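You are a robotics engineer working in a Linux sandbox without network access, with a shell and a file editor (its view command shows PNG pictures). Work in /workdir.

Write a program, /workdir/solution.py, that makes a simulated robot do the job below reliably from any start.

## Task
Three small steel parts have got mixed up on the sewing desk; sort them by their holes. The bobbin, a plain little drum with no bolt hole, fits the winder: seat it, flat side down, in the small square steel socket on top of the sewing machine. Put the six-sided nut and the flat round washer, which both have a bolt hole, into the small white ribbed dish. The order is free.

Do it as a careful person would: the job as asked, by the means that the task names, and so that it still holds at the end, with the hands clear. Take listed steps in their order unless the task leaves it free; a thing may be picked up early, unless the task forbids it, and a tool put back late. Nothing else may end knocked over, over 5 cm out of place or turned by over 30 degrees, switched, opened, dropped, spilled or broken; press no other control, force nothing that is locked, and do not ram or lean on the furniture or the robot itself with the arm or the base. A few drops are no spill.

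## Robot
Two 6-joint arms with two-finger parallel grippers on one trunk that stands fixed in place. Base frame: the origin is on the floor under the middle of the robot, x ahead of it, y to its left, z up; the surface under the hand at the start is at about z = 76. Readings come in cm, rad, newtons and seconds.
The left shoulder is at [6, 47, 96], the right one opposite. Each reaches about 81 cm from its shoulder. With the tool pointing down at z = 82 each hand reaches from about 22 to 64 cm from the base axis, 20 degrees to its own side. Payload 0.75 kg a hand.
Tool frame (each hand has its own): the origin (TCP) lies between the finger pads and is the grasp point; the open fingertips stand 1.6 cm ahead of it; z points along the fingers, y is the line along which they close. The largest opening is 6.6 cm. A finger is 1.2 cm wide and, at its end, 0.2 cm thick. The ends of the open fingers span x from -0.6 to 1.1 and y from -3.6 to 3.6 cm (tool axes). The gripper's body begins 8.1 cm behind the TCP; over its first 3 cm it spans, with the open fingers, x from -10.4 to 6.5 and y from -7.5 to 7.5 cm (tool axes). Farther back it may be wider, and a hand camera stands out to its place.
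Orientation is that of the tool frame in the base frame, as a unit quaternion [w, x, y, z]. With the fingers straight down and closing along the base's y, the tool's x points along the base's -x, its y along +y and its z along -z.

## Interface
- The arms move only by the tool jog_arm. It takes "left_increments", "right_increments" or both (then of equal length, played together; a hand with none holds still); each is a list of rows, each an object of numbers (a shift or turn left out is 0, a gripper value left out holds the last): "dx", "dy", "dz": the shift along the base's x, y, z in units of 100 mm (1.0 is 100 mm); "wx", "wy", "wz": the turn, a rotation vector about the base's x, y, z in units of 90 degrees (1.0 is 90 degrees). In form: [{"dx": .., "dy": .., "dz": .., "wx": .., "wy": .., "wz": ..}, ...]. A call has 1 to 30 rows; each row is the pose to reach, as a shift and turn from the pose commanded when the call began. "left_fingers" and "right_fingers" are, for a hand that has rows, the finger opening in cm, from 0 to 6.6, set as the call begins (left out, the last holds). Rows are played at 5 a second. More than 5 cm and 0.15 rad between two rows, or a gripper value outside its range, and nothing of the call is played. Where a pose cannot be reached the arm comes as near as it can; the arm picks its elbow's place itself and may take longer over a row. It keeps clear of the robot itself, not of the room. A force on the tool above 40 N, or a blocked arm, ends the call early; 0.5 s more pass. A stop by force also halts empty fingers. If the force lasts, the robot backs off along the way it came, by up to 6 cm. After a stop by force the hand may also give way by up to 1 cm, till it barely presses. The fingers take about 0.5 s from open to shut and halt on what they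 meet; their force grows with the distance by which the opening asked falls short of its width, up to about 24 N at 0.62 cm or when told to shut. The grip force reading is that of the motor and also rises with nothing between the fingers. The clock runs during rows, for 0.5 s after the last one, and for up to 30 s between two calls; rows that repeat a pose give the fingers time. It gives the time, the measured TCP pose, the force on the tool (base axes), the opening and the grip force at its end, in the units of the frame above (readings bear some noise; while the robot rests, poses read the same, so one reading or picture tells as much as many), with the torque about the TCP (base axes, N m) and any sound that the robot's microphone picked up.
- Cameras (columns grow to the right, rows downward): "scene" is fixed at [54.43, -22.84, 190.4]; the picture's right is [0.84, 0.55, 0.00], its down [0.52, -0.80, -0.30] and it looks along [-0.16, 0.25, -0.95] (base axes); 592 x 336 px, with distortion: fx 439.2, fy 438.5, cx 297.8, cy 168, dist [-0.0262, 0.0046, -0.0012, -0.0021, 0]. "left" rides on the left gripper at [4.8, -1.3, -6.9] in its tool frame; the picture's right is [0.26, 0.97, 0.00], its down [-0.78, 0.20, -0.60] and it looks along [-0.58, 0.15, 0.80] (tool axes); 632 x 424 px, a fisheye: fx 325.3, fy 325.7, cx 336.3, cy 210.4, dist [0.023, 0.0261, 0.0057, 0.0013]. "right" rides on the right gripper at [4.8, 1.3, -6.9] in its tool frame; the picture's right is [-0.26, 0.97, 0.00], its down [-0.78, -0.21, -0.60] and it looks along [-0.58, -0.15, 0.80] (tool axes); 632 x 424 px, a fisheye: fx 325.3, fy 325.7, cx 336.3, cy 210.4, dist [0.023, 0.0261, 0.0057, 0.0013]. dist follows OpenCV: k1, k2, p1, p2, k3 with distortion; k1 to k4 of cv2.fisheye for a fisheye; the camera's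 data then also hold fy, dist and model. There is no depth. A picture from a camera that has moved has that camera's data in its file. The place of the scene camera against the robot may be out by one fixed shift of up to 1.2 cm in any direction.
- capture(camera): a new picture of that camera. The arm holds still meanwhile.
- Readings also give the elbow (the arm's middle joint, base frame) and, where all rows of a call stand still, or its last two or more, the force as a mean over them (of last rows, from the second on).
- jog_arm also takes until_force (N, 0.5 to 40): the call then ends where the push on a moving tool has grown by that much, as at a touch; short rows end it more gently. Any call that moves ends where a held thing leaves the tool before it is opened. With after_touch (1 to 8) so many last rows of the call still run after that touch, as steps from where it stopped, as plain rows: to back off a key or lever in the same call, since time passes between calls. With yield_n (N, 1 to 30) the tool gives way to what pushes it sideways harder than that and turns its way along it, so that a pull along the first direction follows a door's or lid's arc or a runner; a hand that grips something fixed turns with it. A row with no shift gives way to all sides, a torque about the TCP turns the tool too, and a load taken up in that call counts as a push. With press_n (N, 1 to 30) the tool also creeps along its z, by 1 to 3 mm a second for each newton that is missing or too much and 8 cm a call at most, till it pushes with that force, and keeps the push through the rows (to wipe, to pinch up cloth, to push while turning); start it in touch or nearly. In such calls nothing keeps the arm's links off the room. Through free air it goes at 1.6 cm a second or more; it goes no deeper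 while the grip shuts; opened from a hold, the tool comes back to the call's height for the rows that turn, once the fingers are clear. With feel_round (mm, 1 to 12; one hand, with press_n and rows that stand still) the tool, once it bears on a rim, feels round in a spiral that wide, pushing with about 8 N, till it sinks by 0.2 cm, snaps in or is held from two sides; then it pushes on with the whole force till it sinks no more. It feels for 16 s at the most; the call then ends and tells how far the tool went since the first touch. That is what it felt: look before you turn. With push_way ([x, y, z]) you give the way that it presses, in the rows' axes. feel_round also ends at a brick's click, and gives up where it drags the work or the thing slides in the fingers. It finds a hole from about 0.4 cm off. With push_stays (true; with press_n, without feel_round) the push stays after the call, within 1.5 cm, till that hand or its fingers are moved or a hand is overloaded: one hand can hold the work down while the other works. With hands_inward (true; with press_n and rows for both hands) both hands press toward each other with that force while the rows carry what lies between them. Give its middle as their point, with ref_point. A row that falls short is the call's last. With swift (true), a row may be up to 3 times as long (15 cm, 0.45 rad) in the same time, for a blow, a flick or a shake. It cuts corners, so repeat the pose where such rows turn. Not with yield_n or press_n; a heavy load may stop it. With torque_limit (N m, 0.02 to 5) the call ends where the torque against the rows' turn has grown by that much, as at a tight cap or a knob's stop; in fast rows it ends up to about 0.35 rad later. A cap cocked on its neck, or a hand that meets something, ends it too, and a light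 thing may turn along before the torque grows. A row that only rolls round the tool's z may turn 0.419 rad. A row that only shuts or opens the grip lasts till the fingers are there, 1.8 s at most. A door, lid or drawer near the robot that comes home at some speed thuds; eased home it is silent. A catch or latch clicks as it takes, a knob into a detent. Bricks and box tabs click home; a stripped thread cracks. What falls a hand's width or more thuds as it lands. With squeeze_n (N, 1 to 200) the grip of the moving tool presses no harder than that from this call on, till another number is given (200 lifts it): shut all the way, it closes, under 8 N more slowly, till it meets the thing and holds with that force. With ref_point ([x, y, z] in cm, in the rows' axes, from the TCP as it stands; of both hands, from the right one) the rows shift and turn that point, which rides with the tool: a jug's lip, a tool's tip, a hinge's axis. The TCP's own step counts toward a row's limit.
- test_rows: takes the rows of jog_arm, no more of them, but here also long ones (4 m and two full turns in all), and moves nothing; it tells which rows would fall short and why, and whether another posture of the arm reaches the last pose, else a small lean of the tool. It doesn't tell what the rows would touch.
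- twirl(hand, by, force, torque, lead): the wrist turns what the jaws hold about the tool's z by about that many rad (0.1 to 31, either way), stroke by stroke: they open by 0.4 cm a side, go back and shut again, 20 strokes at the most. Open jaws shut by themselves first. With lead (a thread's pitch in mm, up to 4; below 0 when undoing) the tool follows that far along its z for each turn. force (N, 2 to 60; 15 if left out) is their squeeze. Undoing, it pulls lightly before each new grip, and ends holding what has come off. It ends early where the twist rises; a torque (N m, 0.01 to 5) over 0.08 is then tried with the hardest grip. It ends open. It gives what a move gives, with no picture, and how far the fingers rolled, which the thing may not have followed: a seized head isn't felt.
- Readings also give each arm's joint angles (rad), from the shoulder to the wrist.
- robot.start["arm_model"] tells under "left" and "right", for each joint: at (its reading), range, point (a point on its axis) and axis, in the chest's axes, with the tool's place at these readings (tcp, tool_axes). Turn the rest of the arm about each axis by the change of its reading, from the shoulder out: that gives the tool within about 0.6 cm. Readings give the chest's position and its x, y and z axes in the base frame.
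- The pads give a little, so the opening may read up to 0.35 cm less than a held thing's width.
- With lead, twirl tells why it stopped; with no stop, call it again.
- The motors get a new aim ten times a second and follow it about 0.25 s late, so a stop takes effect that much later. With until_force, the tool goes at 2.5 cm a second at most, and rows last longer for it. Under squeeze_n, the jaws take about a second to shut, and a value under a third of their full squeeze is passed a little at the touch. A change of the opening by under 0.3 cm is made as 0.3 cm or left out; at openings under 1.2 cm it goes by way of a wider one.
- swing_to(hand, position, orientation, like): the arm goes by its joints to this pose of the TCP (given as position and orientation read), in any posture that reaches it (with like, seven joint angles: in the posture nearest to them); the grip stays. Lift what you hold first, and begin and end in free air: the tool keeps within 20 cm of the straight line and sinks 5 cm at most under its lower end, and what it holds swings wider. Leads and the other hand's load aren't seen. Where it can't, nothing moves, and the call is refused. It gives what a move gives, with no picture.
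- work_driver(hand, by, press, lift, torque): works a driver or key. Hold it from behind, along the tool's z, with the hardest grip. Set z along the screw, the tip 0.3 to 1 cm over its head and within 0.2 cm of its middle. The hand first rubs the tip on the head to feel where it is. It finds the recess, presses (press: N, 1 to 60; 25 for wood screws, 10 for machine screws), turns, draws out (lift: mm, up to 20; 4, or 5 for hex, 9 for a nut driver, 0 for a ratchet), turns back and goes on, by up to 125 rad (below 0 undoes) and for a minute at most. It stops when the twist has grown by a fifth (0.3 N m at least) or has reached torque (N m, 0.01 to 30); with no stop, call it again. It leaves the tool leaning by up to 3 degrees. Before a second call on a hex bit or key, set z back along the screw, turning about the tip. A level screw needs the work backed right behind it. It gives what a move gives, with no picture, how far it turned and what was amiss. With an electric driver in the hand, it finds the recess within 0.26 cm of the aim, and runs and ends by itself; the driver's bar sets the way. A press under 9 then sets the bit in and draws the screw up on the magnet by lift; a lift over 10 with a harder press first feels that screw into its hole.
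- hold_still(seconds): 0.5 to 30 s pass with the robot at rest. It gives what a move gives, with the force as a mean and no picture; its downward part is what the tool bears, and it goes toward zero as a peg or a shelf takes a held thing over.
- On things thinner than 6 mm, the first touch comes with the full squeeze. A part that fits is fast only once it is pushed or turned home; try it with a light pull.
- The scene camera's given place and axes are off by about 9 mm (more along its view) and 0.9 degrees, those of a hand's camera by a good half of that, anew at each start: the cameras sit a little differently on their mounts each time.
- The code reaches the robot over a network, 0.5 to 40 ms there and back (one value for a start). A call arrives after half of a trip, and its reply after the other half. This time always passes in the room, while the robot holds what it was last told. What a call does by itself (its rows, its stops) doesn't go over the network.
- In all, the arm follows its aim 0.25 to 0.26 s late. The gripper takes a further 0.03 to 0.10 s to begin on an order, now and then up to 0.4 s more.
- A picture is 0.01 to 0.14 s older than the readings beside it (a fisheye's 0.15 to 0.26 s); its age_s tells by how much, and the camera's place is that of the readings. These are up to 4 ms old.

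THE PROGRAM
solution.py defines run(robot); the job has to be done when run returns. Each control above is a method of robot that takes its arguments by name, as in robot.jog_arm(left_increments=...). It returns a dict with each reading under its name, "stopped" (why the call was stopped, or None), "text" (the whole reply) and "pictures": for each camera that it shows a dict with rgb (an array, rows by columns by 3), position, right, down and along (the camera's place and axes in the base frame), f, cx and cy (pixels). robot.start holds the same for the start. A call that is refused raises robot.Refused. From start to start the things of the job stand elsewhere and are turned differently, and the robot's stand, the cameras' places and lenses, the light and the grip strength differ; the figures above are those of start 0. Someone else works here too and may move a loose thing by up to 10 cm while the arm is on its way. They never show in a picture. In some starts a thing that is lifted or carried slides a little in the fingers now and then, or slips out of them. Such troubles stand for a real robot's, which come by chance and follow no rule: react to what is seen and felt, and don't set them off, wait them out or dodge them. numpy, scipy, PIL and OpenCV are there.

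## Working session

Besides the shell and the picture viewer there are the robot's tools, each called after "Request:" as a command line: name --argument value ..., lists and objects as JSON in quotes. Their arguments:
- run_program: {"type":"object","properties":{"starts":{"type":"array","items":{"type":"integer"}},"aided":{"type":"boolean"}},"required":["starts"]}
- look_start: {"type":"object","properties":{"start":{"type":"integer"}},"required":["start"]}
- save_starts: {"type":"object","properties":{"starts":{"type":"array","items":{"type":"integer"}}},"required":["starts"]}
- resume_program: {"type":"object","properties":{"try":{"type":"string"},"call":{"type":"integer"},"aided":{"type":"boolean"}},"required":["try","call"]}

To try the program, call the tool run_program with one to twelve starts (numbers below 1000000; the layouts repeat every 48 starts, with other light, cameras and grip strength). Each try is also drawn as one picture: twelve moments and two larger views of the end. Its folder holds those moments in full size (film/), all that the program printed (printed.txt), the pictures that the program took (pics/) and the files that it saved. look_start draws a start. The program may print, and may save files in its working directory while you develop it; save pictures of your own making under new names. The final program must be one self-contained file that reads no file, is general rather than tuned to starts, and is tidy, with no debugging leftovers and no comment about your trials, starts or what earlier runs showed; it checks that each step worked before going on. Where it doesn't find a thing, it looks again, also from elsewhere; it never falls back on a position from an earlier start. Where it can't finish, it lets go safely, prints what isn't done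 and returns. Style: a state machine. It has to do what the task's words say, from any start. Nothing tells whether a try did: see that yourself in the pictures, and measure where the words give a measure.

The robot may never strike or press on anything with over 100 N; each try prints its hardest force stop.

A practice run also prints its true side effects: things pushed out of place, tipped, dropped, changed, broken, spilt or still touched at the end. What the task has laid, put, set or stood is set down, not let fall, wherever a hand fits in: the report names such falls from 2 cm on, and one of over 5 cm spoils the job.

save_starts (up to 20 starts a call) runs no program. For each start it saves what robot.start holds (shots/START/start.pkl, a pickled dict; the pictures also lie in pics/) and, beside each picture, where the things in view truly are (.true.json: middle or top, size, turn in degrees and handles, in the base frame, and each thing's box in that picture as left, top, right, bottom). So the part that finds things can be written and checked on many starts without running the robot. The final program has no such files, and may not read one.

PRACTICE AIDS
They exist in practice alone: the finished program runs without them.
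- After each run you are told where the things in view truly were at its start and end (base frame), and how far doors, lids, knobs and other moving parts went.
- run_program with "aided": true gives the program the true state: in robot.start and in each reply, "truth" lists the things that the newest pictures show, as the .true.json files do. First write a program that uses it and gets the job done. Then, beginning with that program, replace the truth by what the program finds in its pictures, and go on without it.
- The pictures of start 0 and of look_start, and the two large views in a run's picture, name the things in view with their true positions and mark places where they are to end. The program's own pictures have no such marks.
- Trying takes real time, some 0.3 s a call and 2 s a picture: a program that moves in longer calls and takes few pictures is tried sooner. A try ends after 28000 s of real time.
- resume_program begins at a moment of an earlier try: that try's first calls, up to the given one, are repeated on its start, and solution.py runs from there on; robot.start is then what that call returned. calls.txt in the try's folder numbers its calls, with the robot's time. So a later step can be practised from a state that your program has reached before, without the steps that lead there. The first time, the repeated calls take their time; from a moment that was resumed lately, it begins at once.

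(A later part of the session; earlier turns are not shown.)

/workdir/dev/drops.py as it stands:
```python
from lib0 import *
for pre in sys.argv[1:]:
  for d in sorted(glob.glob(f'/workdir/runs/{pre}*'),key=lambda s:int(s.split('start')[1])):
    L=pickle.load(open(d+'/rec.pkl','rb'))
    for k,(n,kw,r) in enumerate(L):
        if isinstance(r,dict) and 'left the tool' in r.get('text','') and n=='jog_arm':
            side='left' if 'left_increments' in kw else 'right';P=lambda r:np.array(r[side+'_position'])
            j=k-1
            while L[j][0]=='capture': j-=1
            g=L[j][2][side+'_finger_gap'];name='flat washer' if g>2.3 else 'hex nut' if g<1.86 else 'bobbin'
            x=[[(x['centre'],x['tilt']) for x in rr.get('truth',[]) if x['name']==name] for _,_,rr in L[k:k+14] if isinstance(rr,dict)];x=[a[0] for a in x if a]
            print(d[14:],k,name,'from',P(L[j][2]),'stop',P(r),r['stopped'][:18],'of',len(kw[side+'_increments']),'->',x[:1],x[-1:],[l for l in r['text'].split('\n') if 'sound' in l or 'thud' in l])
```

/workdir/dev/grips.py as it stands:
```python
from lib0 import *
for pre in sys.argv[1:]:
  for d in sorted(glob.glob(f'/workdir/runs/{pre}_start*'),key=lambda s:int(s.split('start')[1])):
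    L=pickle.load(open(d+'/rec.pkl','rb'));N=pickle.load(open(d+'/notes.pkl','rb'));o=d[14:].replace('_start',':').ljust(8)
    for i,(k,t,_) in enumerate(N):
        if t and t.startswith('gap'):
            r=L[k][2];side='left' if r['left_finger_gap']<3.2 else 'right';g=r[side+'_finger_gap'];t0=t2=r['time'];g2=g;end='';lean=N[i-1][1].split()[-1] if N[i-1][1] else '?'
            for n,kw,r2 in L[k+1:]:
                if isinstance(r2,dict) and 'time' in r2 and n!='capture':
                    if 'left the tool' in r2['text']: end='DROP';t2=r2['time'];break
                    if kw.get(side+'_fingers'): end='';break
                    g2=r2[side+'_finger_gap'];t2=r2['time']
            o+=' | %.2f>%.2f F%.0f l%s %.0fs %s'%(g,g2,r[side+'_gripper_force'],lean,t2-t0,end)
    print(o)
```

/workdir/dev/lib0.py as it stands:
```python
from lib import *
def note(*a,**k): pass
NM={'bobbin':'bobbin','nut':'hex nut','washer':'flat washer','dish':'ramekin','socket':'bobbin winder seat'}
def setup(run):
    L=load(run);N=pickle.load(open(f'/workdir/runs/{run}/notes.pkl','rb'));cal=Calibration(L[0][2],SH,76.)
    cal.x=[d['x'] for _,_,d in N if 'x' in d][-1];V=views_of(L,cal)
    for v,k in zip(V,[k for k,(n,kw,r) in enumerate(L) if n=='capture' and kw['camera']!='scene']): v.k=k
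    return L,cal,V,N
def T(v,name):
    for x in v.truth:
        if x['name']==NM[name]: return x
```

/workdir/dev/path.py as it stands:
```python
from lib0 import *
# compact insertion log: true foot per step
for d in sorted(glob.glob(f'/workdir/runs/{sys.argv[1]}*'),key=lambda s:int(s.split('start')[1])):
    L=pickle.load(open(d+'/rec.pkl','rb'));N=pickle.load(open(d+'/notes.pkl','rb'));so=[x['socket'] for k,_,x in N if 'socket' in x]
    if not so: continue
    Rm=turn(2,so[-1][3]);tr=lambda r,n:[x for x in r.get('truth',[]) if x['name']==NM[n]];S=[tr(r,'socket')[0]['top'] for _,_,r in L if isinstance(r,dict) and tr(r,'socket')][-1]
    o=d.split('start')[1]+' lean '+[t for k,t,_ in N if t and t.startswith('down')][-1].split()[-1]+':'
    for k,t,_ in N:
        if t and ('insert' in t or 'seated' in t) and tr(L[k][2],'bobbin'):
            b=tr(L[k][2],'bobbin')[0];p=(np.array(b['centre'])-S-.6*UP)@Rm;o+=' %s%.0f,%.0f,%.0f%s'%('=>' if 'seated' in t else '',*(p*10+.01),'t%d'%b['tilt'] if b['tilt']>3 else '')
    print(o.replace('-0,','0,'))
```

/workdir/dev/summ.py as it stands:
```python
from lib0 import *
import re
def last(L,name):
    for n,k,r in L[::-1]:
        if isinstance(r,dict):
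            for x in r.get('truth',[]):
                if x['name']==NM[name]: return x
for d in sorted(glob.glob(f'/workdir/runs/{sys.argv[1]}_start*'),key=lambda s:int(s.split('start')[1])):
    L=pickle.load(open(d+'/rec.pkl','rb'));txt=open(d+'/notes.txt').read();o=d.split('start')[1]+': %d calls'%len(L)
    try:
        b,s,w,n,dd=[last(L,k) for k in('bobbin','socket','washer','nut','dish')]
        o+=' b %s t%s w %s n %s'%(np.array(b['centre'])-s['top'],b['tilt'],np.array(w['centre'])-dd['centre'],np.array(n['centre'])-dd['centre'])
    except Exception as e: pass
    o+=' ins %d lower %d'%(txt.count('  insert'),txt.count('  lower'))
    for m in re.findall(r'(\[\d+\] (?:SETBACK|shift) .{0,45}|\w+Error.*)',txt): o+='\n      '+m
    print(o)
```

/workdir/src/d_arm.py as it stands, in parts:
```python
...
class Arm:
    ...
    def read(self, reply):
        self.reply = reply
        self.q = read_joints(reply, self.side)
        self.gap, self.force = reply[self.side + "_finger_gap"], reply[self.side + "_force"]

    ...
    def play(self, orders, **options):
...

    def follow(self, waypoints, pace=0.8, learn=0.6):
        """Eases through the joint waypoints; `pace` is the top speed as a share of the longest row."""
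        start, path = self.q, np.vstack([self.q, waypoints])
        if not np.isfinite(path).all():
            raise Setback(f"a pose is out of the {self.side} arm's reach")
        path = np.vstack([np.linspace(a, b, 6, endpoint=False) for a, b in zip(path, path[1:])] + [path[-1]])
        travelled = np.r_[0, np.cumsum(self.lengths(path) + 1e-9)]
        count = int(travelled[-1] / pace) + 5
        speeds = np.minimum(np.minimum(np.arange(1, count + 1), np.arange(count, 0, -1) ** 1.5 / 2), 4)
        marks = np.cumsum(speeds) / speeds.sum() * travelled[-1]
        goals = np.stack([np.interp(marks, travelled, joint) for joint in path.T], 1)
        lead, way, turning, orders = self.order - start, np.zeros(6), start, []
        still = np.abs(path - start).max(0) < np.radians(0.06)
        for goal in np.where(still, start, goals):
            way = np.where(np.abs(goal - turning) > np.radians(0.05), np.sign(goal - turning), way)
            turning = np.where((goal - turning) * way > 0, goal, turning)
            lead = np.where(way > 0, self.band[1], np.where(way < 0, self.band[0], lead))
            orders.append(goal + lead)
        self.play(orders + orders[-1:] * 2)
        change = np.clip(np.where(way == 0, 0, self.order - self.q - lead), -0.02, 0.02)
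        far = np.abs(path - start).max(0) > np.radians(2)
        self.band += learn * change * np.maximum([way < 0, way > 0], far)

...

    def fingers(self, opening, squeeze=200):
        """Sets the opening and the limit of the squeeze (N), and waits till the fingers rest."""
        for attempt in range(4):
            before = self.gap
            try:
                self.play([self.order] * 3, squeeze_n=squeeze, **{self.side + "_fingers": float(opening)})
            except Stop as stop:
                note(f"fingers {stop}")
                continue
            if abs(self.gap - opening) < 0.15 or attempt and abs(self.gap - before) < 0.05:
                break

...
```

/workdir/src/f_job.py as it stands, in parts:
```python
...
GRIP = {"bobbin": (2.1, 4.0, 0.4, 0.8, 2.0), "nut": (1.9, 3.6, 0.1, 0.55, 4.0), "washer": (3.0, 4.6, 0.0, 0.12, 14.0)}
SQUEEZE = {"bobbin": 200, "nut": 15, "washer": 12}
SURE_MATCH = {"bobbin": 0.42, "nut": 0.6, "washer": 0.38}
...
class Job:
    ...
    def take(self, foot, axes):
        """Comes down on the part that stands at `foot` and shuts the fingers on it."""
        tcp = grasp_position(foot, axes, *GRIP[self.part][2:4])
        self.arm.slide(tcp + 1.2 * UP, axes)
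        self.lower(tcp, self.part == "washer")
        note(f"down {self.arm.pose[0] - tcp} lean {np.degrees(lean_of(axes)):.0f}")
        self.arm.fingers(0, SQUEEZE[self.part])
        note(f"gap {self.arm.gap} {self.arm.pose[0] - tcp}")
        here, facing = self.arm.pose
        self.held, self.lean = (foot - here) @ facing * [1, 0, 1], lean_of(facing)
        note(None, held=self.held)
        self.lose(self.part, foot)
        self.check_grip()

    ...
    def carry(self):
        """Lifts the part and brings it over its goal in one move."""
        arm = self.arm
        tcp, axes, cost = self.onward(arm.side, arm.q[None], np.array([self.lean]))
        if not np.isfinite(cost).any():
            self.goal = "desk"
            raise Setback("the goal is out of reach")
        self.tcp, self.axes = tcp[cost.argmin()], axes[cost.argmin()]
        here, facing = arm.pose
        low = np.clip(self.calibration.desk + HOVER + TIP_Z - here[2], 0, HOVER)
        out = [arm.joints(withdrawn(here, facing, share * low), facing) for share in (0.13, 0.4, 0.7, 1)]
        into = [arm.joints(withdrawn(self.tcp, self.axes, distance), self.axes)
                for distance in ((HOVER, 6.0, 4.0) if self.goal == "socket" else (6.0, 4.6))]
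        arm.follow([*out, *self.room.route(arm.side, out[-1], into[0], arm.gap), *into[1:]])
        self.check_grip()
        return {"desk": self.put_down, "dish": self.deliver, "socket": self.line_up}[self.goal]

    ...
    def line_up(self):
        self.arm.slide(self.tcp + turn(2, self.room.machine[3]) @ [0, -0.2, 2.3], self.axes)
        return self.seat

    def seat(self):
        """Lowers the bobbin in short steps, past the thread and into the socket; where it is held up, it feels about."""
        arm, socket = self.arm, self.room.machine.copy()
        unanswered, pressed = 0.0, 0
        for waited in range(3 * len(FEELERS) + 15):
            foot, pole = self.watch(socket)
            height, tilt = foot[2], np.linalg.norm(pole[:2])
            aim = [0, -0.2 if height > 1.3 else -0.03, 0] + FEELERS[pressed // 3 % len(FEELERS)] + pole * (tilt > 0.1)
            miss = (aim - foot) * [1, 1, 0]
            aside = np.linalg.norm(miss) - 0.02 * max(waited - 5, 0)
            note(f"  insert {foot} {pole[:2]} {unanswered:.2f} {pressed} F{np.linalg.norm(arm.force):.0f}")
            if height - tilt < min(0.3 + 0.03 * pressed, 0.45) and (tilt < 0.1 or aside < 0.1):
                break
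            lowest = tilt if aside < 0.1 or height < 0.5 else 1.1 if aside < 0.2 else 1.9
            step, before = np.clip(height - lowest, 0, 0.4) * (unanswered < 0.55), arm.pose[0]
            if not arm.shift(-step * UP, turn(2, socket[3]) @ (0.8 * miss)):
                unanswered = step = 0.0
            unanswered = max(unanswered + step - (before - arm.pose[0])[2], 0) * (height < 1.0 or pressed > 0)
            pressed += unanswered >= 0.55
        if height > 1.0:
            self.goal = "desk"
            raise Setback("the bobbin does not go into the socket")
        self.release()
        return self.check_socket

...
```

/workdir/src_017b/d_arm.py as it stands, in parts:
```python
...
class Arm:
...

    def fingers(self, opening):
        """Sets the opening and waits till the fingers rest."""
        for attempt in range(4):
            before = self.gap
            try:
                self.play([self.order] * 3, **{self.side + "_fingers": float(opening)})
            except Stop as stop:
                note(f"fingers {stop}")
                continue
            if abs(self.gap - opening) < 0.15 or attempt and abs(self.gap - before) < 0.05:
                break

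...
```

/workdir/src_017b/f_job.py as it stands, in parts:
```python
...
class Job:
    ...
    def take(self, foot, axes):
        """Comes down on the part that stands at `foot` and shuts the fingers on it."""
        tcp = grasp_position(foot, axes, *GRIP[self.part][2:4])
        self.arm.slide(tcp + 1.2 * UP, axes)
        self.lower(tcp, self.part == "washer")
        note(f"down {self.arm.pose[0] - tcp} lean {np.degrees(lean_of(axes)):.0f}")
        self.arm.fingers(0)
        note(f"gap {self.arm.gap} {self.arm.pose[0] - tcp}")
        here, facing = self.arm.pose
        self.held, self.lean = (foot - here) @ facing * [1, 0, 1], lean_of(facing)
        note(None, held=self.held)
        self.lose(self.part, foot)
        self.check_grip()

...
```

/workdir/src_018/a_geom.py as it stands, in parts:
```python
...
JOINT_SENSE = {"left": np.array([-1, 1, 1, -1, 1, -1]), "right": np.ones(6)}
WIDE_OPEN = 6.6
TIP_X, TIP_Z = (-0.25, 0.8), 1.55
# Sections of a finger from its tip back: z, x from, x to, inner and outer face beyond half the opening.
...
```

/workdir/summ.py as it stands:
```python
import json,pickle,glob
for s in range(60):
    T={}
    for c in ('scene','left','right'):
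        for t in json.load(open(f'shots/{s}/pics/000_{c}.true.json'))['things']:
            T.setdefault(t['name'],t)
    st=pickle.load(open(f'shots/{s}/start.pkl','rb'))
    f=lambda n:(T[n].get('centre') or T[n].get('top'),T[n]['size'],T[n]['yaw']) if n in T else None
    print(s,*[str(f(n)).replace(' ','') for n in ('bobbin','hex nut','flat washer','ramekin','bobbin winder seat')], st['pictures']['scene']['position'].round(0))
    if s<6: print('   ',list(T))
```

```bash
cd /workdir/dev; python3 summ.py 019; python3 path.py 019; python3 grips.py 019; python3 drops.py 019; cat ../runs/019_*/printed.txt; grep -v "lower\|watch\|insert" ../runs/019_start26/notes.txt | head -70; for s in 24 25 30 32; do grep -h "^\[[0-9]*\] at\|in dish" ../runs/019_start$s/notes.txt; done
```

```text
16: 147 calls b [0.  0.  0.6] t0 w [ 0.6  1.3 -1.4] n [-0.6 -0.4 -1. ] ins 16 lower 10
18: 134 calls b [0.1 0.  0.6] t0 w [ 1.3  0.1 -1.4] n [-1.  -0.3 -1. ] ins 9 lower 10
24: 147 calls b [0.1 0.1 0.6] t0 w [ 0.2  1.  -1.4] n [ 0.2 -0.9 -0.9] ins 13 lower 15
25: 144 calls b [-0.1 -0.3  0.6] t0 w [ 0.9  1.  -1.4] n [-1.2 -1.1 -1.1] ins 8 lower 15
26: 214 calls b [ 0.  -0.1  0.6] t0 w [ 1.6 -1.3 -1.4] n [-0.3  0.  -1.1] ins 8 lower 31
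      [52] SETBACK the washer is not in the grip
      [70] SETBACK the washer is not in the grip
      [90] SETBACK the right arm was stopped (stopped in row 5 (
      [109] SETBACK the washer is not in the grip
27: 142 calls b [ 0.1 -0.2  0.6] t0 w [ 0.4  0.3 -1.4] n [ 0.8  2.1 -0.9] ins 10 lower 15
28: 134 calls b [ 0.  -0.2  0.6] t0 w [-0.1  1.2 -1.4] n [ 0.3 -1.  -1. ] ins 8 lower 11
30: 138 calls b [0.  0.1 0.6] t0 w [ 0.2  0.8 -1.4] n [ 0.3  2.1 -0.9] ins 8 lower 14
31: 146 calls b [0.1 0.1 0.6] t0 w [ 0.5  0.9 -1.4] n [ 1.  -0.8 -0.9] ins 10 lower 17
32: 147 calls b [ 0.2 -0.2  0.6] t0 w [ 0.1  0.5 -1.4] n [ 0.3  2.3 -0.9] ins 10 lower 12
16 lean -25: 0,-3,23 2,-3,21 1,-3,15 0,-2,12 1,0,11 1,0,11 -2,-1,10 0,-1,10 0,0,10 1,-1,12 3,-2,13 3,-3,12 0,-1,10 0,0,7 0,0,5 -1,0,1 =>0,0,0
18 lean -30: 0,-6,24 2,-5,24 1,-4,18 1,-2,15 -1,-3,11 0,-2,11 0,0,10 -1,0,8 1,0,2 =>1,0,0
24 lean 35: 2,-2,25 3,-4,25 2,-4,23 1,-4,19 1,-3,13 0,-3,7 0,-3,7 0,-3,7 1,-2,5t14 1,-1,3t19 0,0,3t17 -1,1,3t17 -1,2,3t16 =>1,1,0
25 lean 40: 2,-2,19 2,-3,16 2,-4,11 1,-2,11 1,-2,11 1,-2,9 1,-2,3 0,-2,2 =>-1,-3,0
26 lean 35: -1,-4,23 1,-4,20 2,-3,19 1,-2,13 0,-2,9 0,0,8 1,0,6 1,-1,2 =>0,-1,0
27 lean 40: -1,-2,22 2,-4,21 1,-4,18 -1,-4,13 0,-3,11 0,-1,6 1,0,5 0,-1,6 1,-2,5 1,-2,3 =>1,-2,0
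28 lean 40: 0,-3,20 1,-4,21 1,-3,12 0,-2,10 0,-1,11 1,-1,11 1,-1,6 0,-2,1 =>0,-2,0
30 lean 40: -1,-3,23 1,-4,22 0,-2,16 0,-2,12 0,-1,11 0,-1,11 0,0,11 0,0,1 =>0,1,0
31 lean 35: -1,-3,24 1,-2,20 2,-2,19 1,-1,17 0,-1,14 0,-1,9 0,-1,9 -1,0,8 -1,0,6 0,0,2 =>1,1,0
32 lean 35: -1,-5,23 1,-4,23 1,-3,20 1,-2,16 1,-2,13 0,-3,7 -1,-2,6t4 -1,-1,6t4 0,-1,5t4 2,-2,2t5 =>2,-2,0
019:16   | 2.88>2.88 F9 l-0 6s  | 1.84>1.84 F12 l-0 7s  | 1.94>1.94 F32 l-25 31s 
019:18   | 2.82>2.71 F10 l-0 6s  | 1.63>1.62 F13 l5 9s  | 1.94>1.93 F28 l-30 24s 
019:24   | 2.70>2.70 F10 l-10 8s  | 1.62>1.62 F12 l-5 7s  | 1.94>1.94 F33 l35 25s 
019:25   | 2.74>2.72 F10 l10 6s  | 1.62>1.62 F13 l40 7s  | 1.89>1.87 F33 l40 20s 
019:26   | 3.07>0.09 F7 l5 4s  | 3.88>0.00 F10 l5 5s  | 2.73>2.73 F10 l5 3s DROP | 3.01>0.03 F9 l5 4s  | 2.73>2.70 F10 l-5 6s  | 1.61>1.61 F16 l5 6s  | 1.89>1.89 F33 l35 17s 
019:27   | 2.70>2.70 F11 l-15 7s  | 1.83>1.82 F13 l-10 7s  | 1.96>1.96 F22 l40 19s 
019:28   | 2.88>2.88 F10 l-5 7s  | 1.84>1.84 F13 l-5 7s  | 1.91>1.87 F33 l40 22s 
019:30   | 2.70>2.70 F11 l-5 7s  | 1.78>1.78 F13 l-15 8s  | 1.92>1.92 F24 l40 17s 
019:31   | 2.72>2.72 F10 l-5 7s  | 1.60>1.60 F15 l-30 8s  | 1.88>1.88 F33 l35 19s 
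019:32   | 2.70>2.70 F10 l-10 7s  | 1.85>1.85 F13 l-10 8s  | 1.92>1.91 F28 l35 19s 
019_start26 89 flat washer from [ 23.48 -17.29  77.61] stop [ 24.54 -17.34  85.7 ] stopped in row 5 ( of 16 -> [([23.9, -17.4, 76.1], 0)] [([23.9, -17.4, 76.1], 0)] []
[0] == survey
[36] agreed 2679 votes 4.7 machine [ 47.5    7.5  102.01   0.  ]
[36] found ['dish', 'bobbin', 'washer', 'nut']
[36] == choose
[36] washer to dish [ inf 7.73]
[36] == approach
[40] refit washer [0.01 0.13 0.   0.  ] 0.99
[42] refit washer [-0.03 -0.    0.   -0.  ] 0.98
[42] == grasp
[47] down [ 0.03  0.01 -0.02] lean 5
[51] gap 3.07 [-0.04 -0.29 -0.01]
[51] == carry
[52] SETBACK the washer is not in the grip
[52] == recover
[56] == check_dish
[58] refit dish [-0.36  0.34  0.   -0.  ] -0.00
[58] in dish washer [ 1.98 -1.5   0.  ] 0.30
[58] == choose
[58] washer to dish [ inf 6.47]
[58] == approach
[61] refit washer [ 0.   -0.03  0.   -0.  ] 0.99
[63] refit washer [0.03 0.04 0.   0.  ] 0.98
[63] == grasp
[68] down [0.05 0.05 0.01] lean 5
[70] gap 3.88 [ 0.   -0.36 -0.05]
[70] SETBACK the washer is not in the grip
[70] == recover
[73] == choose
[73] == search
[75] == choose
[75] washer to dish [ inf 6.68]
[75] == approach
[78] refit washer [-0.06  0.    0.   -0.  ] 0.99
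[80] refit washer [ 0.01  0.02  0.   -0.  ] 0.99
[80] == grasp
[85] down [-0.04  0.   -0.01] lean 5
[88] gap 2.73 [ 0.09 -0.25  0.03]
[88] == carry
[90] SETBACK the right arm was stopped (stopped in row 5 (right hand): the held thing left the tool; the commanded pose is now the measured one)
[90] == recover
[92] == check_dish
[94] refit dish [-0.02 -0.1   0.    0.  ] 0.98
[94] in dish washer [0.   2.46 0.  ] 0.23
[94] == choose
[94] washer to dish [ inf 6.38]
[94] == approach
[97] refit washer [-0.02 -0.03  0.    0.  ] 0.99
[99] refit washer [ 0.01  0.02  0.   -0.  ] 0.99
[99] == grasp
[104] down [-0.03  0.06 -0.01] lean 5
[108] gap 3.01 [-0.02  0.02 -0.  ]
[108] == carry
[109] SETBACK the washer is not in the grip
[109] == recover
[113] == check_dish
[115] refit dish [-0.    0.01  0.    0.  ] 0.94
[115] in dish washer [1.68 1.62 0.  ] 0.30
[115] == choose
[115] washer to dish [ inf 5.55]
[115] == approach
[118] refit washer [-0.03  0.01  0.   -0.  ] 0.99
[120] refit washer [0.   0.02 0.   0.  ] 0.99
[120] == grasp
[126] down [ 0.04  0.01 -0.01] lean -5
[128] gap 2.73 [ 0.02 -0.23 -0.01]
[128] == carry
[129] == deliver
[130] refit dish [-0.04  0.03  0.   -0.  ] 0.94
[131] at [-0.07 -0.02 -0.07] lean -10
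[135] == check_dish
[50] at [ 0.03 -0.02  0.27] lean -20
[57] in dish washer [0.18 1.08 0.  ] 0.95
[72] at [ 0.11 -0.06 -0.05] lean -0
[78] in dish nut [ 0.18 -0.9   0.  ] 0.91
[54] at [0.02 0.09 0.07] lean 30
[61] in dish washer [0.9  0.96 0.  ] 0.84
[77] at [0.24 0.03 0.11] lean 20
[84] in dish nut [-1.14 -1.08  0.  ] 0.82
[53] at [ 0.11 -0.09  0.26] lean -20
[60] in dish washer [0.12 0.9  0.  ] 0.97
[74] at [-0.03  0.06 -0.09] lean -30
[80] in dish nut [0.3  2.22 0.  ] 0.93
[53] at [0.25 0.04 0.25] lean -20
[60] in dish washer [0.06 0.48 0.  ] 0.92
[75] at [ 0.08  0.17 -0.05] lean -20
[81] in dish nut [0.18 2.46 0.  ] 0.87
```

```bash
cd /workdir && python3 - <<'E'
def sub(f,a,b):
    s=open(f).read(); assert s.count(a)==1,(f,a[:50],s.count(a)); open(f,'w').write(s.replace(a,b))
J='src/f_job.py';A='src/d_arm.py'
sub(A,'''    def fingers(self, opening, squeeze=200):
        """Sets the opening and the limit of the squeeze (N), and waits till the fingers rest."""''','''    def fingers(self, opening):
        """Sets the opening, with the full force, and waits till the fingers rest."""''')
sub(A,'squeeze_n=squeeze,','squeeze_n=FULL_SQUEEZE,')
sub(A,'def follow(self, waypoints, pace=0.8, learn=0.6):','def follow(self, waypoints, pace=0.8, learn=0.6, **options):')
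sub(A,'self.play(orders + orders[-1:] * 2)','self.play(orders + orders[-1:] * 2, **options)')
sub('src/a_geom.py','WIDE_OPEN = 6.6\n','WIDE_OPEN, FULL_SQUEEZE = 6.6, 200\n')
sub(J,'self.arm.fingers(0, SQUEEZE[self.part])','self.arm.fingers(0)')
sub(J,'SQUEEZE = {"bobbin": 200, "nut": 15, "washer": 12}','CARRY_SQUEEZE = {"bobbin": FULL_SQUEEZE, "nut": 15, "washer": 15}')
sub(J,'''into[0], arm.gap), *into[1:]])''','''into[0], arm.gap), *into[1:]],
                   squeeze_n=CARRY_SQUEEZE[self.part])''')
sub(J,'@ [0, -0.2, 2.3]','@ [0, -0.08, 2.3]')
sub(J,'[0, -0.2 if height > 1.3 else -0.03, 0]','[0, -0.14 if height > 1.4 else -0.03, 0]')
E
./build.sh dev/rec.py && python3 -c "import solution"
```

```text
(no output)
```

Request:
run_program --starts '[26,33,35,36,37,38,41,42,43,44,46,47]' --aided true

```text
start 26: the program ran to its end; ended at 289 s after 137 calls; force stops 1, the hardest at 44 N; side effects: none; picture: runs/020_start26/film.png
truly, at the start (base frame, cm): bobbin middle [34.5, -5.5, 76.6], turned -117.0 degrees; bobbin winder seat top [47.2, 8.0, 102.0], turned -90.0 degrees; hex nut middle [37.4, -12.0, 76.4], turned -147.0 degrees; ramekin middle [45.3, -18.1, 78.3], turned -86.0 degrees; flat washer middle [24.5, -16.6, 76.1], turned 164.0 degrees; sewing machine run button middle [43.9, 33.0, 93.0], slid to -0.0 (shut 0.0, open 0.3); thread spool middle [33.0, 50.0, 78.2], turned -90.0 degrees; sewing machine winder lever middle [50.9, 4.5, 102.7], slid to 0.0 (shut 0.0, open 1.2); sewing machine handwheel middle [49.0, 0.8, 96.0], turned to 0.0 degrees (shut 0.0, open 360.0); sewing machine stitch dial middle [42.0, 7.5, 92.0], turned to 0.0 degrees (shut 0.0, open 180.0); sewing machine middle [49.0, 20.0, 91.5],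 turned -90.0 degrees
truly, at the end (base frame, cm): bobbin middle [47.3, 7.9, 102.6], turned -148.0 degrees; bobbin winder seat top [47.2, 8.0, 102.0], turned -90.0 degrees; hex nut middle [44.4, -18.2, 77.2], turned -148.0 degrees; ramekin middle [45.3, -18.1, 78.3], turned -86.0 degrees; flat washer middle [46.7, -18.1, 76.9], turned 158.0 degrees; sewing machine run button middle [43.9, 33.0, 93.0], slid to -0.0 (shut 0.0, open 0.3); thread spool middle [33.0, 50.0, 78.2], turned -90.0 degrees; flat battery middle [33.0, -34.0, 76.7], turned -90.0 degrees; battery charger middle [47.0, -45.0, 77.7], turned -90.0 degrees; flat battery middle [33.0, -30.0, 76.7], turned -82.0 degrees; sewing machine middle [49.0, 20.0, 91.5], turned -90.0 degrees
truly, parts that move: sewing machine run button slides from 0 (shut) to 3 (open) mm: -0 at the start, -0 to -0 on the way, -0 at the end; sewing machine winder lever slides from 0 (shut) to 12 (open) mm: 0 at the start, 0 to 0 on the way, 0 at the end; sewing machine handwheel turns from 0 (shut) to 360 (open) degrees: 0 at the start, 0 to 0 on the way, -0 at the end; sewing machine stitch dial turns from 0 (shut) to 180 (open) degrees: 0 at the start, 0 to 0 on the way, 0 at the end; sewing machine power switch slides from 0 (shut) to 12 (open) mm: -0 at the start, -0 to -0 on the way, -0 at the end

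start 33: the program ran to its end; ended at 319 s after 141 calls; force stops 0; side effects: none; picture: runs/020_start33/film.png
truly, at the start (base frame, cm): bobbin middle [37.6, 1.7, 76.6], turned -161.0 degrees; bobbin winder seat top [57.2, 8.0, 102.0], turned -90.0 degrees; hex nut middle [45.9, 5.2, 76.4], turned 24.0 degrees; ramekin middle [53.0, -18.5, 78.3], turned -131.0 degrees; flat washer middle [42.5, -21.8, 76.1], turned 129.0 degrees; sewing machine run button middle [53.8, 33.0, 93.0], slid to -0.0 (shut 0.0, open 0.3); thread spool middle [43.0, 50.0, 78.2], turned -90.0 degrees; sewing machine winder lever middle [60.9, 4.5, 102.7], slid to 0.0 (shut 0.0, open 1.2); sewing machine handwheel middle [59.0, 0.8, 96.0], turned to 0.0 degrees (shut 0.0, open 360.0); sewing machine stitch dial middle [52.0, 7.5, 92.0], turned to 0.0 degrees (shut 0.0, open 180.0)
truly, at the end (base frame, cm): bobbin middle [57.2, 8.0, 102.6], turned -137.0 degrees; bobbin winder seat top [57.2, 8.0, 102.0], turned -90.0 degrees; hex nut middle [54.0, -20.0, 77.2], turned -69.0 degrees; ramekin middle [53.0, -18.5, 78.3], turned -131.0 degrees; flat washer middle [53.5, -17.6, 76.9], turned 98.0 degrees; sewing machine run button middle [53.9, 33.0, 93.0], slid to -0.0 (shut 0.0, open 0.3); thread spool middle [43.0, 50.0, 78.2], turned -90.0 degrees; flat battery middle [43.0, -34.0, 76.7], turned -90.0 degrees
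truly, parts that move: sewing machine run button slides from 0 (shut) to 3 (open) mm: -0 at the start, -0 to -0 on the way, -0 at the end; sewing machine winder lever slides from 0 (shut) to 12 (open) mm: 0 at the start, 0 to 0 on the way, 0 at the end; sewing machine handwheel turns from 0 (shut) to 360 (open) degrees: 0 at the start, 0 to 0 on the way, -0 at the end; sewing machine stitch dial turns from 0 (shut) to 180 (open) degrees: 0 at the start, 0 to 0 on the way, 0 at the end; sewing machine power switch slides from 0 (shut) to 12 (open) mm: -0 at the start, -0 to -0 on the way, -0 at the end

start 35: the program ran to its end; ended at 297 s after 136 calls; force stops 0; side effects: none; picture: runs/020_start35/film.png
truly, at the start (base frame, cm): bobbin middle [39.9, -0.4, 76.6], turned 3.0 degrees; bobbin winder seat top [52.2, 13.0, 102.0], turned -90.0 degrees; hex nut middle [32.4, -9.7, 76.4], turned 161.0 degrees; ramekin middle [51.9, -15.7, 78.3], turned -159.0 degrees; flat washer middle [27.6, -1.0, 76.1], turned -6.0 degrees; sewing machine run button middle [48.9, 38.0, 93.0], slid to -0.0 (shut 0.0, open 0.3); thread spool middle [38.0, 55.0, 78.2], turned -90.0 degrees; sewing machine winder lever middle [55.9, 9.5, 102.7], slid to 0.0 (shut 0.0, open 1.2); sewing machine handwheel middle [54.0, 5.8, 96.0], turned to 0.0 degrees (shut 0.0, open 360.0); sewing machine middle [54.0, 25.0, 91.5], turned -90.0 degrees; sewing machine stitch dial middle [47.0, 12.5, 92.0], turned to 0.0 degrees (shut 0.0, open 180.0)
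truly, at the end (base frame, cm): bobbin middle [52.3, 13.0, 102.6], turned -46.0 degrees; bobbin winder seat top [52.2, 13.0, 102.0], turned -90.0 degrees; hex nut middle [52.6, -16.3, 77.3], turned 142.0 degrees; ramekin middle [51.9, -15.7, 78.3], turned -159.0 degrees; flat washer middle [51.7, -14.3, 76.9], turned -55.0 degrees; sewing machine run button middle [48.9, 38.0, 93.0], slid to -0.0 (shut 0.0, open 0.3); thread spool middle [38.0, 55.0, 78.2], turned -90.0 degrees; sewing machine middle [54.0, 25.0, 91.5], turned -90.0 degrees; flat battery middle [38.0, -29.0, 76.7], turned -90.0 degrees
truly, parts that move: sewing machine run button slides from 0 (shut) to 3 (open) mm: -0 at the start, -0 to -0 on the way, -0 at the end; sewing machine winder lever slides from 0 (shut) to 12 (open) mm: 0 at the start, 0 to 0 on the way, 0 at the end; sewing machine handwheel turns from 0 (shut) to 360 (open) degrees: 0 at the start, 0 to 0 on the way, -0 at the end; sewing machine stitch dial turns from 0 (shut) to 180 (open) degrees: 0 at the start, 0 to 0 on the way, 0 at the end; sewing machine power switch slides from 0 (shut) to 12 (open) mm: -0 at the start, -0 to -0 on the way, -0 at the end

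start 36: the program ran to its end; ended at 283 s after 134 calls; force stops 0; side effects: none; picture: runs/020_start36/film.png
truly, at the start (base frame, cm): bobbin middle [38.4, 17.1, 76.6], turned 95.0 degrees; bobbin winder seat top [47.2, 13.0, 102.0], turned -90.0 degrees; hex nut middle [38.1, -5.7, 76.4], turned -144.0 degrees; ramekin middle [48.4, -3.2, 78.3], turned -157.0 degrees; flat washer middle [41.7, -12.7, 76.1], turned -9.0 degrees; sewing machine run button middle [43.8, 38.0, 93.0], slid to -0.0 (shut 0.0, open 0.3); thread spool middle [33.0, 55.0, 78.2], turned -90.0 degrees; sewing machine middle [49.0, 25.0, 91.5], turned -90.0 degrees; battery charger middle [47.0, -40.0, 77.7], turned -90.0 degrees; flat battery middle [33.0, -29.0, 76.7], turned -90.0 degrees; sewing machine stitch dial middle [42.0, 12.5, 92.0], turned to 0.0 degrees (shut 0.0, open 180.0); blunt pencil middle [35.5, -66.5, 76.4], turned -86.0 degrees; sewing machine winder lever middle [50.9, 9.5, 102.7], slid to 0.0 (shut 0.0, open 1.2); flat battery middle [33.0, -25.0, 76.7], turned -82.0 degrees
truly, at the end (base frame, cm): bobbin middle [47.2, 13.1, 102.6], turned 29.0 degrees; bobbin winder seat top [47.2, 13.0, 102.0], turned -90.0 degrees; hex nut middle [48.5, -2.0, 77.4], turned -162.0 degrees; ramekin middle [48.2, -3.6, 78.3], turned -159.0 degrees; flat washer middle [50.3, -2.9, 76.9], turned -19.0 degrees; sewing machine run button middle [43.8, 38.0, 93.0], slid to -0.0 (shut 0.0, open 0.3); thread spool middle [33.0, 55.0, 78.2], turned -90.0 degrees; sewing machine middle [49.0, 25.0, 91.5], turned -90.0 degrees; battery charger middle [47.0, -40.0, 77.7], turned -90.0 degrees; sewing machine stitch dial middle [42.0, 12.5, 92.0],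 turned to 0.0 degrees (shut 0.0, open 180.0); flat battery middle [33.0, -29.0, 76.7], turned -90.0 degrees
truly, parts that move: sewing machine run button slides from 0 (shut) to 3 (open) mm: -0 at the start, -0 to -0 on the way, -0 at the end; sewing machine stitch dial turns from 0 (shut) to 180 (open) degrees: 0 at the start, 0 to 0 on the way, 0 at the end; sewing machine winder lever slides from 0 (shut) to 12 (open) mm: 0 at the start, 0 to 0 on the way, 0 at the end; sewing machine handwheel turns from 0 (shut) to 360 (open) degrees: 0 at the start, 0 to 0 on the way, 0 at the end; sewing machine power switch slides from 0 (shut) to 12 (open) mm: -0 at the start, -0 to -0 on the way, -0 at the end

start 37: the program ran to its end; ended at 328 s after 164 calls; force stops 0; side effects: none; picture: runs/020_start37/film.png
truly, at the start (base frame, cm): bobbin middle [34.0, 5.1, 76.6], turned -137.0 degrees; bobbin winder seat top [47.2, 8.0, 102.0], turned -90.0 degrees; hex nut middle [22.7, 2.4, 76.4], turned 179.0 degrees; ramekin middle [45.5, -6.1, 78.3], turned 83.0 degrees; flat washer middle [43.9, -16.3, 76.1], turned 163.0 degrees; sewing machine run button middle [43.8, 33.0, 93.0], slid to -0.0 (shut 0.0, open 0.3); thread spool middle [33.0, 50.0, 78.2], turned -90.0 degrees; flat battery middle [33.0, -34.0, 76.7], turned -90.0 degrees; battery charger middle [47.0, -45.0, 77.7], turned -90.0 degrees; flat battery middle [33.0, -30.0, 76.7], turned -82.0 degrees; sewing machine middle [49.0, 20.0, 91.5], turned -90.0 degrees
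truly, at the end (base frame, cm): bobbin middle [47.3, 8.1, 102.6], turned 110.0 degrees; bobbin winder seat top [47.2, 8.0, 102.0], turned -90.0 degrees; hex nut middle [45.2, -4.5, 77.4], turned 118.0 degrees; ramekin middle [45.5, -6.2, 78.3], turned 84.0 degrees; flat washer middle [45.8, -5.8, 76.9], turned 150.0 degrees; sewing machine run button middle [43.8, 33.0, 93.0], slid to -0.0 (shut 0.0, open 0.3); flat battery middle [33.0, -34.0, 76.7], turned -90.0 degrees; battery charger middle [47.0, -45.0, 77.7], turned -90.0 degrees; flat battery middle [33.0, -30.0, 76.7], turned -82.0 degrees; sewing machine middle [49.0, 20.0, 91.5], turned -90.0 degrees
truly, parts that move: sewing machine run button slides from 0 (shut) to 3 (open) mm: -0 at the start, -0 to -0 on the way, -0 at the end; sewing machine stitch dial turns from 0 (shut) to 180 (open) degrees: 0 at the start, 0 to 0 on the way, 0 at the end; sewing machine winder lever slides from 0 (shut) to 12 (open) mm: 0 at the start, 0 to 0 on the way, 0 at the end; sewing machine handwheel turns from 0 (shut) to 360 (open) degrees: 0 at the start, 0 to 0 on the way, -0 at the end; sewing machine power switch slides from 0 (shut) to 12 (open) mm: -0 at the start, -0 to -0 on the way, -0 at the end

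start 38: the program ran to its end; ended at 263 s after 130 calls; force stops 0; side effects: none; picture: runs/020_start38/film.png
truly, at the start (base frame, cm): bobbin middle [27.8, 11.0, 76.6], turned -164.0 degrees; bobbin winder seat top [52.2, 18.0, 102.0], turned -90.0 degrees; hex nut middle [43.0, 7.3, 76.4], turned -16.0 degrees; ramekin middle [43.5, -7.0, 78.3], turned 21.0 degrees; flat washer middle [27.4, 2.1, 76.1], turned 20.0 degrees; sewing machine winder lever middle [55.9, 14.5, 102.7], slid to 0.0 (shut 0.0, open 1.2); sewing machine stitch dial middle [47.0, 17.5, 92.0], turned to 0.0 degrees (shut 0.0, open 180.0); sewing machine handwheel middle [54.0, 10.8, 96.0], turned to 0.0 degrees (shut 0.0, open 360.0); sewing machine middle [54.0, 30.0, 91.5], turned -90.0 degrees; blunt pencil middle [40.5, -61.5, 76.4], turned -86.0 degrees; sewing machine power switch middle [45.2, 16.0, 79.2], slid to -0.0 (shut 0.0, open 1.2); blunt pencil middle [40.5, -65.0, 76.4], turned -90.0 degrees
truly, at the end (base frame, cm): bobbin middle [52.2, 17.9, 102.6], turned -106.0 degrees; bobbin winder seat top [52.2, 18.0, 102.0], turned -90.0 degrees; hex nut middle [43.6, -7.5, 77.4], turned -101.0 degrees; ramekin middle [43.3, -7.1, 78.3], turned 23.0 degrees; flat washer middle [43.0, -5.9, 76.9], turned -9.0 degrees; sewing machine run button middle [48.9, 43.0, 93.0], slid to -0.0 (shut 0.0, open 0.3); thread spool middle [38.0, 60.0, 78.2], turned -90.0 degrees; sewing machine middle [54.0, 30.0, 91.5], turned -90.0 degrees; sewing machine stitch dial middle [47.0, 17.5, 92.0], turned to 0.0 degrees (shut 0.0, open 180.0); sewing machine winder lever middle [55.9, 14.5, 102.7], slid to 0.0 (shut 0.0, open 1.2); blunt pencil middle [40.5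, -61.5, 76.4], turned -86.0 degrees
truly, parts that move: sewing machine winder lever slides from 0 (shut) to 12 (open) mm: 0 at the start, 0 to 0 on the way, 0 at the end; sewing machine stitch dial turns from 0 (shut) to 180 (open) degrees: 0 at the start, 0 to 0 on the way, 0 at the end; sewing machine handwheel turns from 0 (shut) to 360 (open) degrees: 0 at the start, 0 to 0 on the way, 0 at the end; sewing machine power switch slides from 0 (shut) to 12 (open) mm: -0 at the start, -0 to -0 on the way, -0 at the end; sewing machine run button slides from 0 (shut) to 3 (open) mm: -0 at the start, -0 to -0 on the way, -0 at the end

start 41: the program ran to its end; ended at 308 s after 142 calls; force stops 0; side effects: none; picture: runs/020_start41/film.png
truly, at the start (base frame, cm): bobbin middle [41.0, 2.1, 76.6], turned 45.0 degrees; bobbin winder seat top [52.2, 8.0, 102.0], turned -90.0 degrees; hex nut middle [27.3, 6.8, 76.4], turned 64.0 degrees; ramekin middle [49.4, -19.6, 78.3], turned 139.0 degrees; flat washer middle [33.7, -2.9, 76.1], turned 5.0 degrees; thread spool middle [38.0, 50.0, 78.2], turned -90.0 degrees; flat battery middle [38.0, -34.0, 76.7], turned -90.0 degrees; flat battery middle [38.0, -30.0, 76.7], turned -82.0 degrees; battery charger middle [52.0, -45.0, 77.7], turned -90.0 degrees
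truly, at the end (base frame, cm): bobbin middle [52.2, 8.0, 102.6], turned -39.0 degrees; bobbin winder seat top [52.2, 8.0, 102.0], turned -90.0 degrees; hex nut middle [49.4, -18.7, 77.3], turned 39.0 degrees; ramekin middle [49.4, -19.6, 78.3], turned 139.0 degrees; flat washer middle [49.7, -20.8, 76.9], turned -6.0 degrees; sewing machine run button middle [48.9, 33.0, 93.0], slid to -0.0 (shut 0.0, open 0.3); flat battery middle [38.0, -34.0, 76.7], turned -90.0 degrees; flat battery middle [38.0, -30.0, 76.7], turned -82.0 degrees
truly, parts that move: sewing machine stitch dial turns from 0 (shut) to 180 (open) degrees: 0 at the start, 0 to 0 on the way, 0 at the end; sewing machine run button slides from 0 (shut) to 3 (open) mm: -0 at the start, -0 to -0 on the way, -0 at the end; sewing machine winder lever slides from 0 (shut) to 12 (open) mm: 0 at the start, 0 to 0 on the way, 0 at the end; sewing machine handwheel turns from 0 (shut) to 360 (open) degrees: 0 at the start, 0 to 0 on the way, 0 at the end; sewing machine power switch slides from 0 (shut) to 12 (open) mm: -0 at the start, -0 to -0 on the way, -0 at the end

start 42: the program ran to its end; ended at 369 s after 173 calls; force stops 0; side effects: none; picture: runs/020_start42/film.png
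truly, at the start (base frame, cm): bobbin middle [47.7, 12.1, 76.6], turned -115.0 degrees; bobbin winder seat top [57.2, 8.0, 102.0], turned -90.0 degrees; hex nut middle [33.1, 1.3, 76.4], turned -2.0 degrees; ramekin middle [57.6, -11.7, 78.3], turned -169.0 degrees; flat washer middle [42.9, -13.5, 76.1], turned -108.0 degrees; thread spool middle [43.0, 50.0, 78.2], turned -90.0 degrees; flat battery middle [43.0, -34.0, 76.7], turned -90.0 degrees; flat battery middle [43.0, -30.0, 76.7], turned -82.0 degrees
truly, at the end (base frame, cm): bobbin middle [57.2, 8.2, 102.6], turned -166.0 degrees; bobbin winder seat top [57.2, 8.0, 102.0], turned -90.0 degrees; hex nut middle [56.0, -12.4, 77.2], turned -81.0 degrees; ramekin middle [56.7, -11.9, 78.3], turned -168.0 degrees; flat washer middle [58.1, -10.4, 76.9], turned -160.0 degrees; thread spool middle [43.0, 50.0, 78.2], turned -90.0 degrees; flat battery middle [43.0, -34.0, 76.7], turned -90.0 degrees
truly, parts that move: sewing machine run button slides from 0 (shut) to 3 (open) mm: -0 at the start, -0 to -0 on the way, -0 at the end; sewing machine stitch dial turns from 0 (shut) to 180 (open) degrees: 0 at the start, 0 to 0 on the way, 0 at the end; sewing machine winder lever slides from 0 (shut) to 12 (open) mm: 0 at the start, 0 to 0 on the way, 0 at the end; sewing machine handwheel turns from 0 (shut) to 360 (open) degrees: 0 at the start, 0 to 0 on the way, 0 at the end; sewing machine power switch slides from 0 (shut) to 12 (open) mm: -0 at the start, -0 to -0 on the way, -0 at the end

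start 43: the program ran to its end; ended at 305 s after 146 calls; force stops 0; side effects: none; picture: runs/020_start43/film.png
truly, at the start (base frame, cm): bobbin middle [39.5, 11.2, 76.6], turned 168.0 degrees; bobbin winder seat top [52.2, 8.0, 102.0], turned -90.0 degrees; hex nut middle [36.6, 5.8, 76.4], turned 171.0 degrees; ramekin middle [50.6, -16.9, 78.3], turned 18.0 degrees; flat washer middle [41.4, -13.8, 76.1], turned 63.0 degrees; thread spool middle [38.0, 50.0, 78.2], turned -90.0 degrees; flat battery middle [38.0, -34.0, 76.7], turned -90.0 degrees; flat battery middle [38.0, -30.0, 76.7], turned -82.0 degrees; battery charger middle [52.0, -45.0, 77.7], turned -90.0 degrees
truly, at the end (base frame, cm): bobbin middle [52.2, 7.7, 102.6], turned 105.0 degrees; bobbin winder seat top [52.2, 7.9, 102.0], turned -90.0 degrees; hex nut middle [51.1, -17.8, 77.3], turned 59.0 degrees; ramekin middle [50.5, -17.0, 78.3], turned 18.0 degrees; flat washer middle [50.2, -15.8, 76.9], turned 34.0 degrees; sewing machine run button middle [48.7, 32.9, 93.0], slid to -0.0 (shut 0.0, open 0.3); thread spool middle [38.0, 50.0, 78.2], turned -90.0 degrees; flat battery middle [38.0, -34.0, 76.7], turned -90.0 degrees; flat battery middle [38.0, -30.0, 76.7], turned -82.0 degrees
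truly, parts that move: sewing machine stitch dial turns from 0 (shut) to 180 (open) degrees: 0 at the start, 0 to 0 on the way, 0 at the end; sewing machine run button slides from 0 (shut) to 3 (open) mm: -0 at the start, -0 to -0 on the way, -0 at the end; sewing machine winder lever slides from 0 (shut) to 12 (open) mm: 0 at the start, 0 to 0 on the way, 0 at the end; sewing machine handwheel turns from 0 (shut) to 360 (open) degrees: 0 at the start, 0 to 0 on the way, 0 at the end; sewing machine power switch slides from 0 (shut) to 12 (open) mm: -0 at the start, -0 to -0 on the way, -0 at the end

start 44: the program ran to its end; ended at 339 s after 160 calls; force stops 0; side effects: none; picture: runs/020_start44/film.png
truly, at the start (base frame, cm): bobbin middle [40.5, 13.6, 76.6], turned 76.0 degrees; bobbin winder seat top [52.2, 8.0, 102.0], turned -90.0 degrees; hex nut middle [36.9, -15.2, 76.4], turned 159.0 degrees; ramekin middle [49.6, -17.2, 78.3], turned -172.0 degrees; flat washer middle [28.0, -8.9, 76.1], turned -144.0 degrees; sewing machine run button middle [48.8, 33.0, 93.0], slid to -0.0 (shut 0.0, open 0.3); thread spool middle [38.0, 50.0, 78.2], turned -90.0 degrees; flat battery middle [38.0, -34.0, 76.7], turned -90.0 degrees; flat battery middle [38.0, -30.0, 76.7], turned -82.0 degrees; battery charger middle [52.0, -45.0, 77.7], turned -90.0 degrees
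truly, at the end (base frame, cm): bobbin middle [52.2, 7.7, 102.6], turned -37.0 degrees; bobbin winder seat top [52.2, 8.0, 102.0], turned -90.0 degrees; hex nut middle [49.7, -18.1, 77.4], turned 154.0 degrees; ramekin middle [49.6, -17.2, 78.3], turned -172.0 degrees; flat washer middle [50.2, -16.3, 76.9], turned -43.0 degrees; sewing machine run button middle [48.9, 33.0, 93.0], slid to -0.0 (shut 0.0, open 0.3); flat battery middle [38.0, -34.0, 76.7], turned -90.0 degrees; flat battery middle [38.0, -30.0, 76.7], turned -82.0 degrees
truly, parts that move: sewing machine run button slides from 0 (shut) to 3 (open) mm: -0 at the start, -0 to -0 on the way, -0 at the end; sewing machine stitch dial turns from 0 (shut) to 180 (open) degrees: 0 at the start, 0 to 0 on the way, 0 at the end; sewing machine winder lever slides from 0 (shut) to 12 (open) mm: 0 at the start, 0 to 0 on the way, 0 at the end; sewing machine handwheel turns from 0 (shut) to 360 (open) degrees: 0 at the start, 0 to 0 on the way, -0 at the end; sewing machine power switch slides from 0 (shut) to 12 (open) mm: -0 at the start, -0 to -0 on the way, -0 at the end

start 46: the program ran to its end; ended at 292 s after 134 calls; force stops 0; side effects: none; picture: runs/020_start46/film.png
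truly, at the start (base frame, cm): bobbin middle [25.8, 16.5, 76.6], turned 2.0 degrees; bobbin winder seat top [47.2, 13.0, 102.0], turned -90.0 degrees; hex nut middle [32.4, -12.0, 76.4], turned 75.0 degrees; ramekin middle [43.9, -1.4, 78.3], turned 68.0 degrees; flat washer middle [34.4, 1.3, 76.1], turned 123.0 degrees; sewing machine winder lever middle [50.9, 9.5, 102.7], slid to 0.0 (shut 0.0, open 1.2); sewing machine stitch dial middle [42.0, 12.5, 92.0], turned to 0.0 degrees (shut 0.0, open 180.0); sewing machine handwheel middle [49.0, 5.8, 96.0], turned to 0.0 degrees (shut 0.0, open 360.0); sewing machine run button middle [43.8, 38.0, 93.0], slid to -0.0 (shut 0.0, open 0.3); sewing machine middle [49.0, 25.0, 91.5], turned -90.0 degrees; battery charger middle [47.0, -40.0, 77.7], turned -90.0 degrees; flat battery middle [33.0, -29.0, 76.7], turned -90.0 degrees; sewing machine power switch middle [40.2, 11.0, 79.2], slid to -0.0 (shut 0.0, open 1.2); blunt pencil middle [35.5, -66.5, 76.4], turned -86.0 degrees; flat battery middle [33.0, -25.0, 76.7], turned -82.0 degrees
truly, at the end (base frame, cm): bobbin middle [47.2, 12.9, 102.6], turned 60.0 degrees; bobbin winder seat top [47.2, 13.0, 102.0], turned -90.0 degrees; hex nut middle [43.8, 0.2, 77.4], turned -14.0 degrees; ramekin middle [43.6, -1.9, 78.3], turned 66.0 degrees; flat washer middle [44.3, -1.5, 76.9], turned 116.0 degrees; sewing machine run button middle [43.9, 38.0, 93.0], slid to -0.0 (shut 0.0, open 0.3); thread spool middle [33.0, 55.0, 78.2], turned -90.0 degrees; sewing machine middle [49.0, 25.0, 91.5], turned -90.0 degrees; battery charger middle [47.0, -40.0, 77.7], turned -90.0 degrees; flat battery middle [33.0, -29.0, 76.7], turned -90.0 degrees; sewing machine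 stitch dial middle [42.0, 12.5, 92.0], turned to 0.0 degrees (shut 0.0, open 180.0); blunt pencil middle [35.5, -66.5, 76.4], turned -86.0 degrees
truly, parts that move: sewing machine winder lever slides from 0 (shut) to 12 (open) mm: 0 at the start, 0 to 0 on the way, 0 at the end; sewing machine stitch dial turns from 0 (shut) to 180 (open) degrees: 0 at the start, 0 to 0 on the way, 0 at the end; sewing machine handwheel turns from 0 (shut) to 360 (open) degrees: 0 at the start, 0 to 0 on the way, -0 at the end; sewing machine run button slides from 0 (shut) to 3 (open) mm: -0 at the start, -0 to -0 on the way, -0 at the end; sewing machine power switch slides from 0 (shut) to 12 (open) mm: -0 at the start, -0 to -0 on the way, -0 at the end

start 47: the program ran to its end; ended at 321 s after 149 calls; force stops 0; side effects: none; picture: runs/020_start47/film.png
truly, at the start (base frame, cm): bobbin middle [30.0, 4.0, 76.6], turned 64.0 degrees; bobbin winder seat top [52.2, 8.0, 102.0], turned -90.0 degrees; hex nut middle [37.7, -13.2, 76.4], turned -73.0 degrees; ramekin middle [50.3, -12.8, 78.3], turned -30.0 degrees; flat washer middle [27.9, -6.7, 76.1], turned 145.0 degrees; sewing machine run button middle [48.8, 33.0, 93.0], slid to -0.0 (shut 0.0, open 0.3); thread spool middle [38.0, 50.0, 78.2], turned -90.0 degrees; sewing machine winder lever middle [55.9, 4.5, 102.7], slid to 0.0 (shut 0.0, open 1.2); sewing machine handwheel middle [54.0, 0.8, 96.0], turned to 0.0 degrees (shut 0.0, open 360.0); sewing machine stitch dial middle [47.0, 7.5, 92.0], turned to 0.0 degrees (shut 0.0, open 180.0)
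truly, at the end (base frame, cm): bobbin middle [52.1, 7.9, 102.6], turned 91.0 degrees; bobbin winder seat top [52.2, 8.0, 102.0], turned -90.0 degrees; hex nut middle [51.9, -13.9, 77.2], turned -35.0 degrees; ramekin middle [50.3, -12.8, 78.3], turned -30.0 degrees; flat washer middle [50.6, -11.7, 76.9], turned 86.0 degrees; sewing machine run button middle [48.9, 33.0, 93.0], slid to -0.0 (shut 0.0, open 0.3); thread spool middle [38.0, 50.0, 78.2], turned -90.0 degrees; flat battery middle [38.0, -34.0, 76.7], turned -90.0 degrees; flat battery middle [38.0, -30.0, 76.7], turned -82.0 degrees
truly, parts that move: sewing machine run button slides from 0 (shut) to 3 (open) mm: -0 at the start, -0 to -0 on the way, -0 at the end; sewing machine winder lever slides from 0 (shut) to 12 (open) mm: 0 at the start, 0 to 0 on the way, 0 at the end; sewing machine handwheel turns from 0 (shut) to 360 (open) degrees: 0 at the start, 0 to 0 on the way, -0 at the end; sewing machine stitch dial turns from 0 (shut) to 180 (open) degrees: 0 at the start, 0 to 0 on the way, 0 at the end; sewing machine power switch slides from 0 (shut) to 12 (open) mm: -0 at the start, -0 to -0 on the way, -0 at the end
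```

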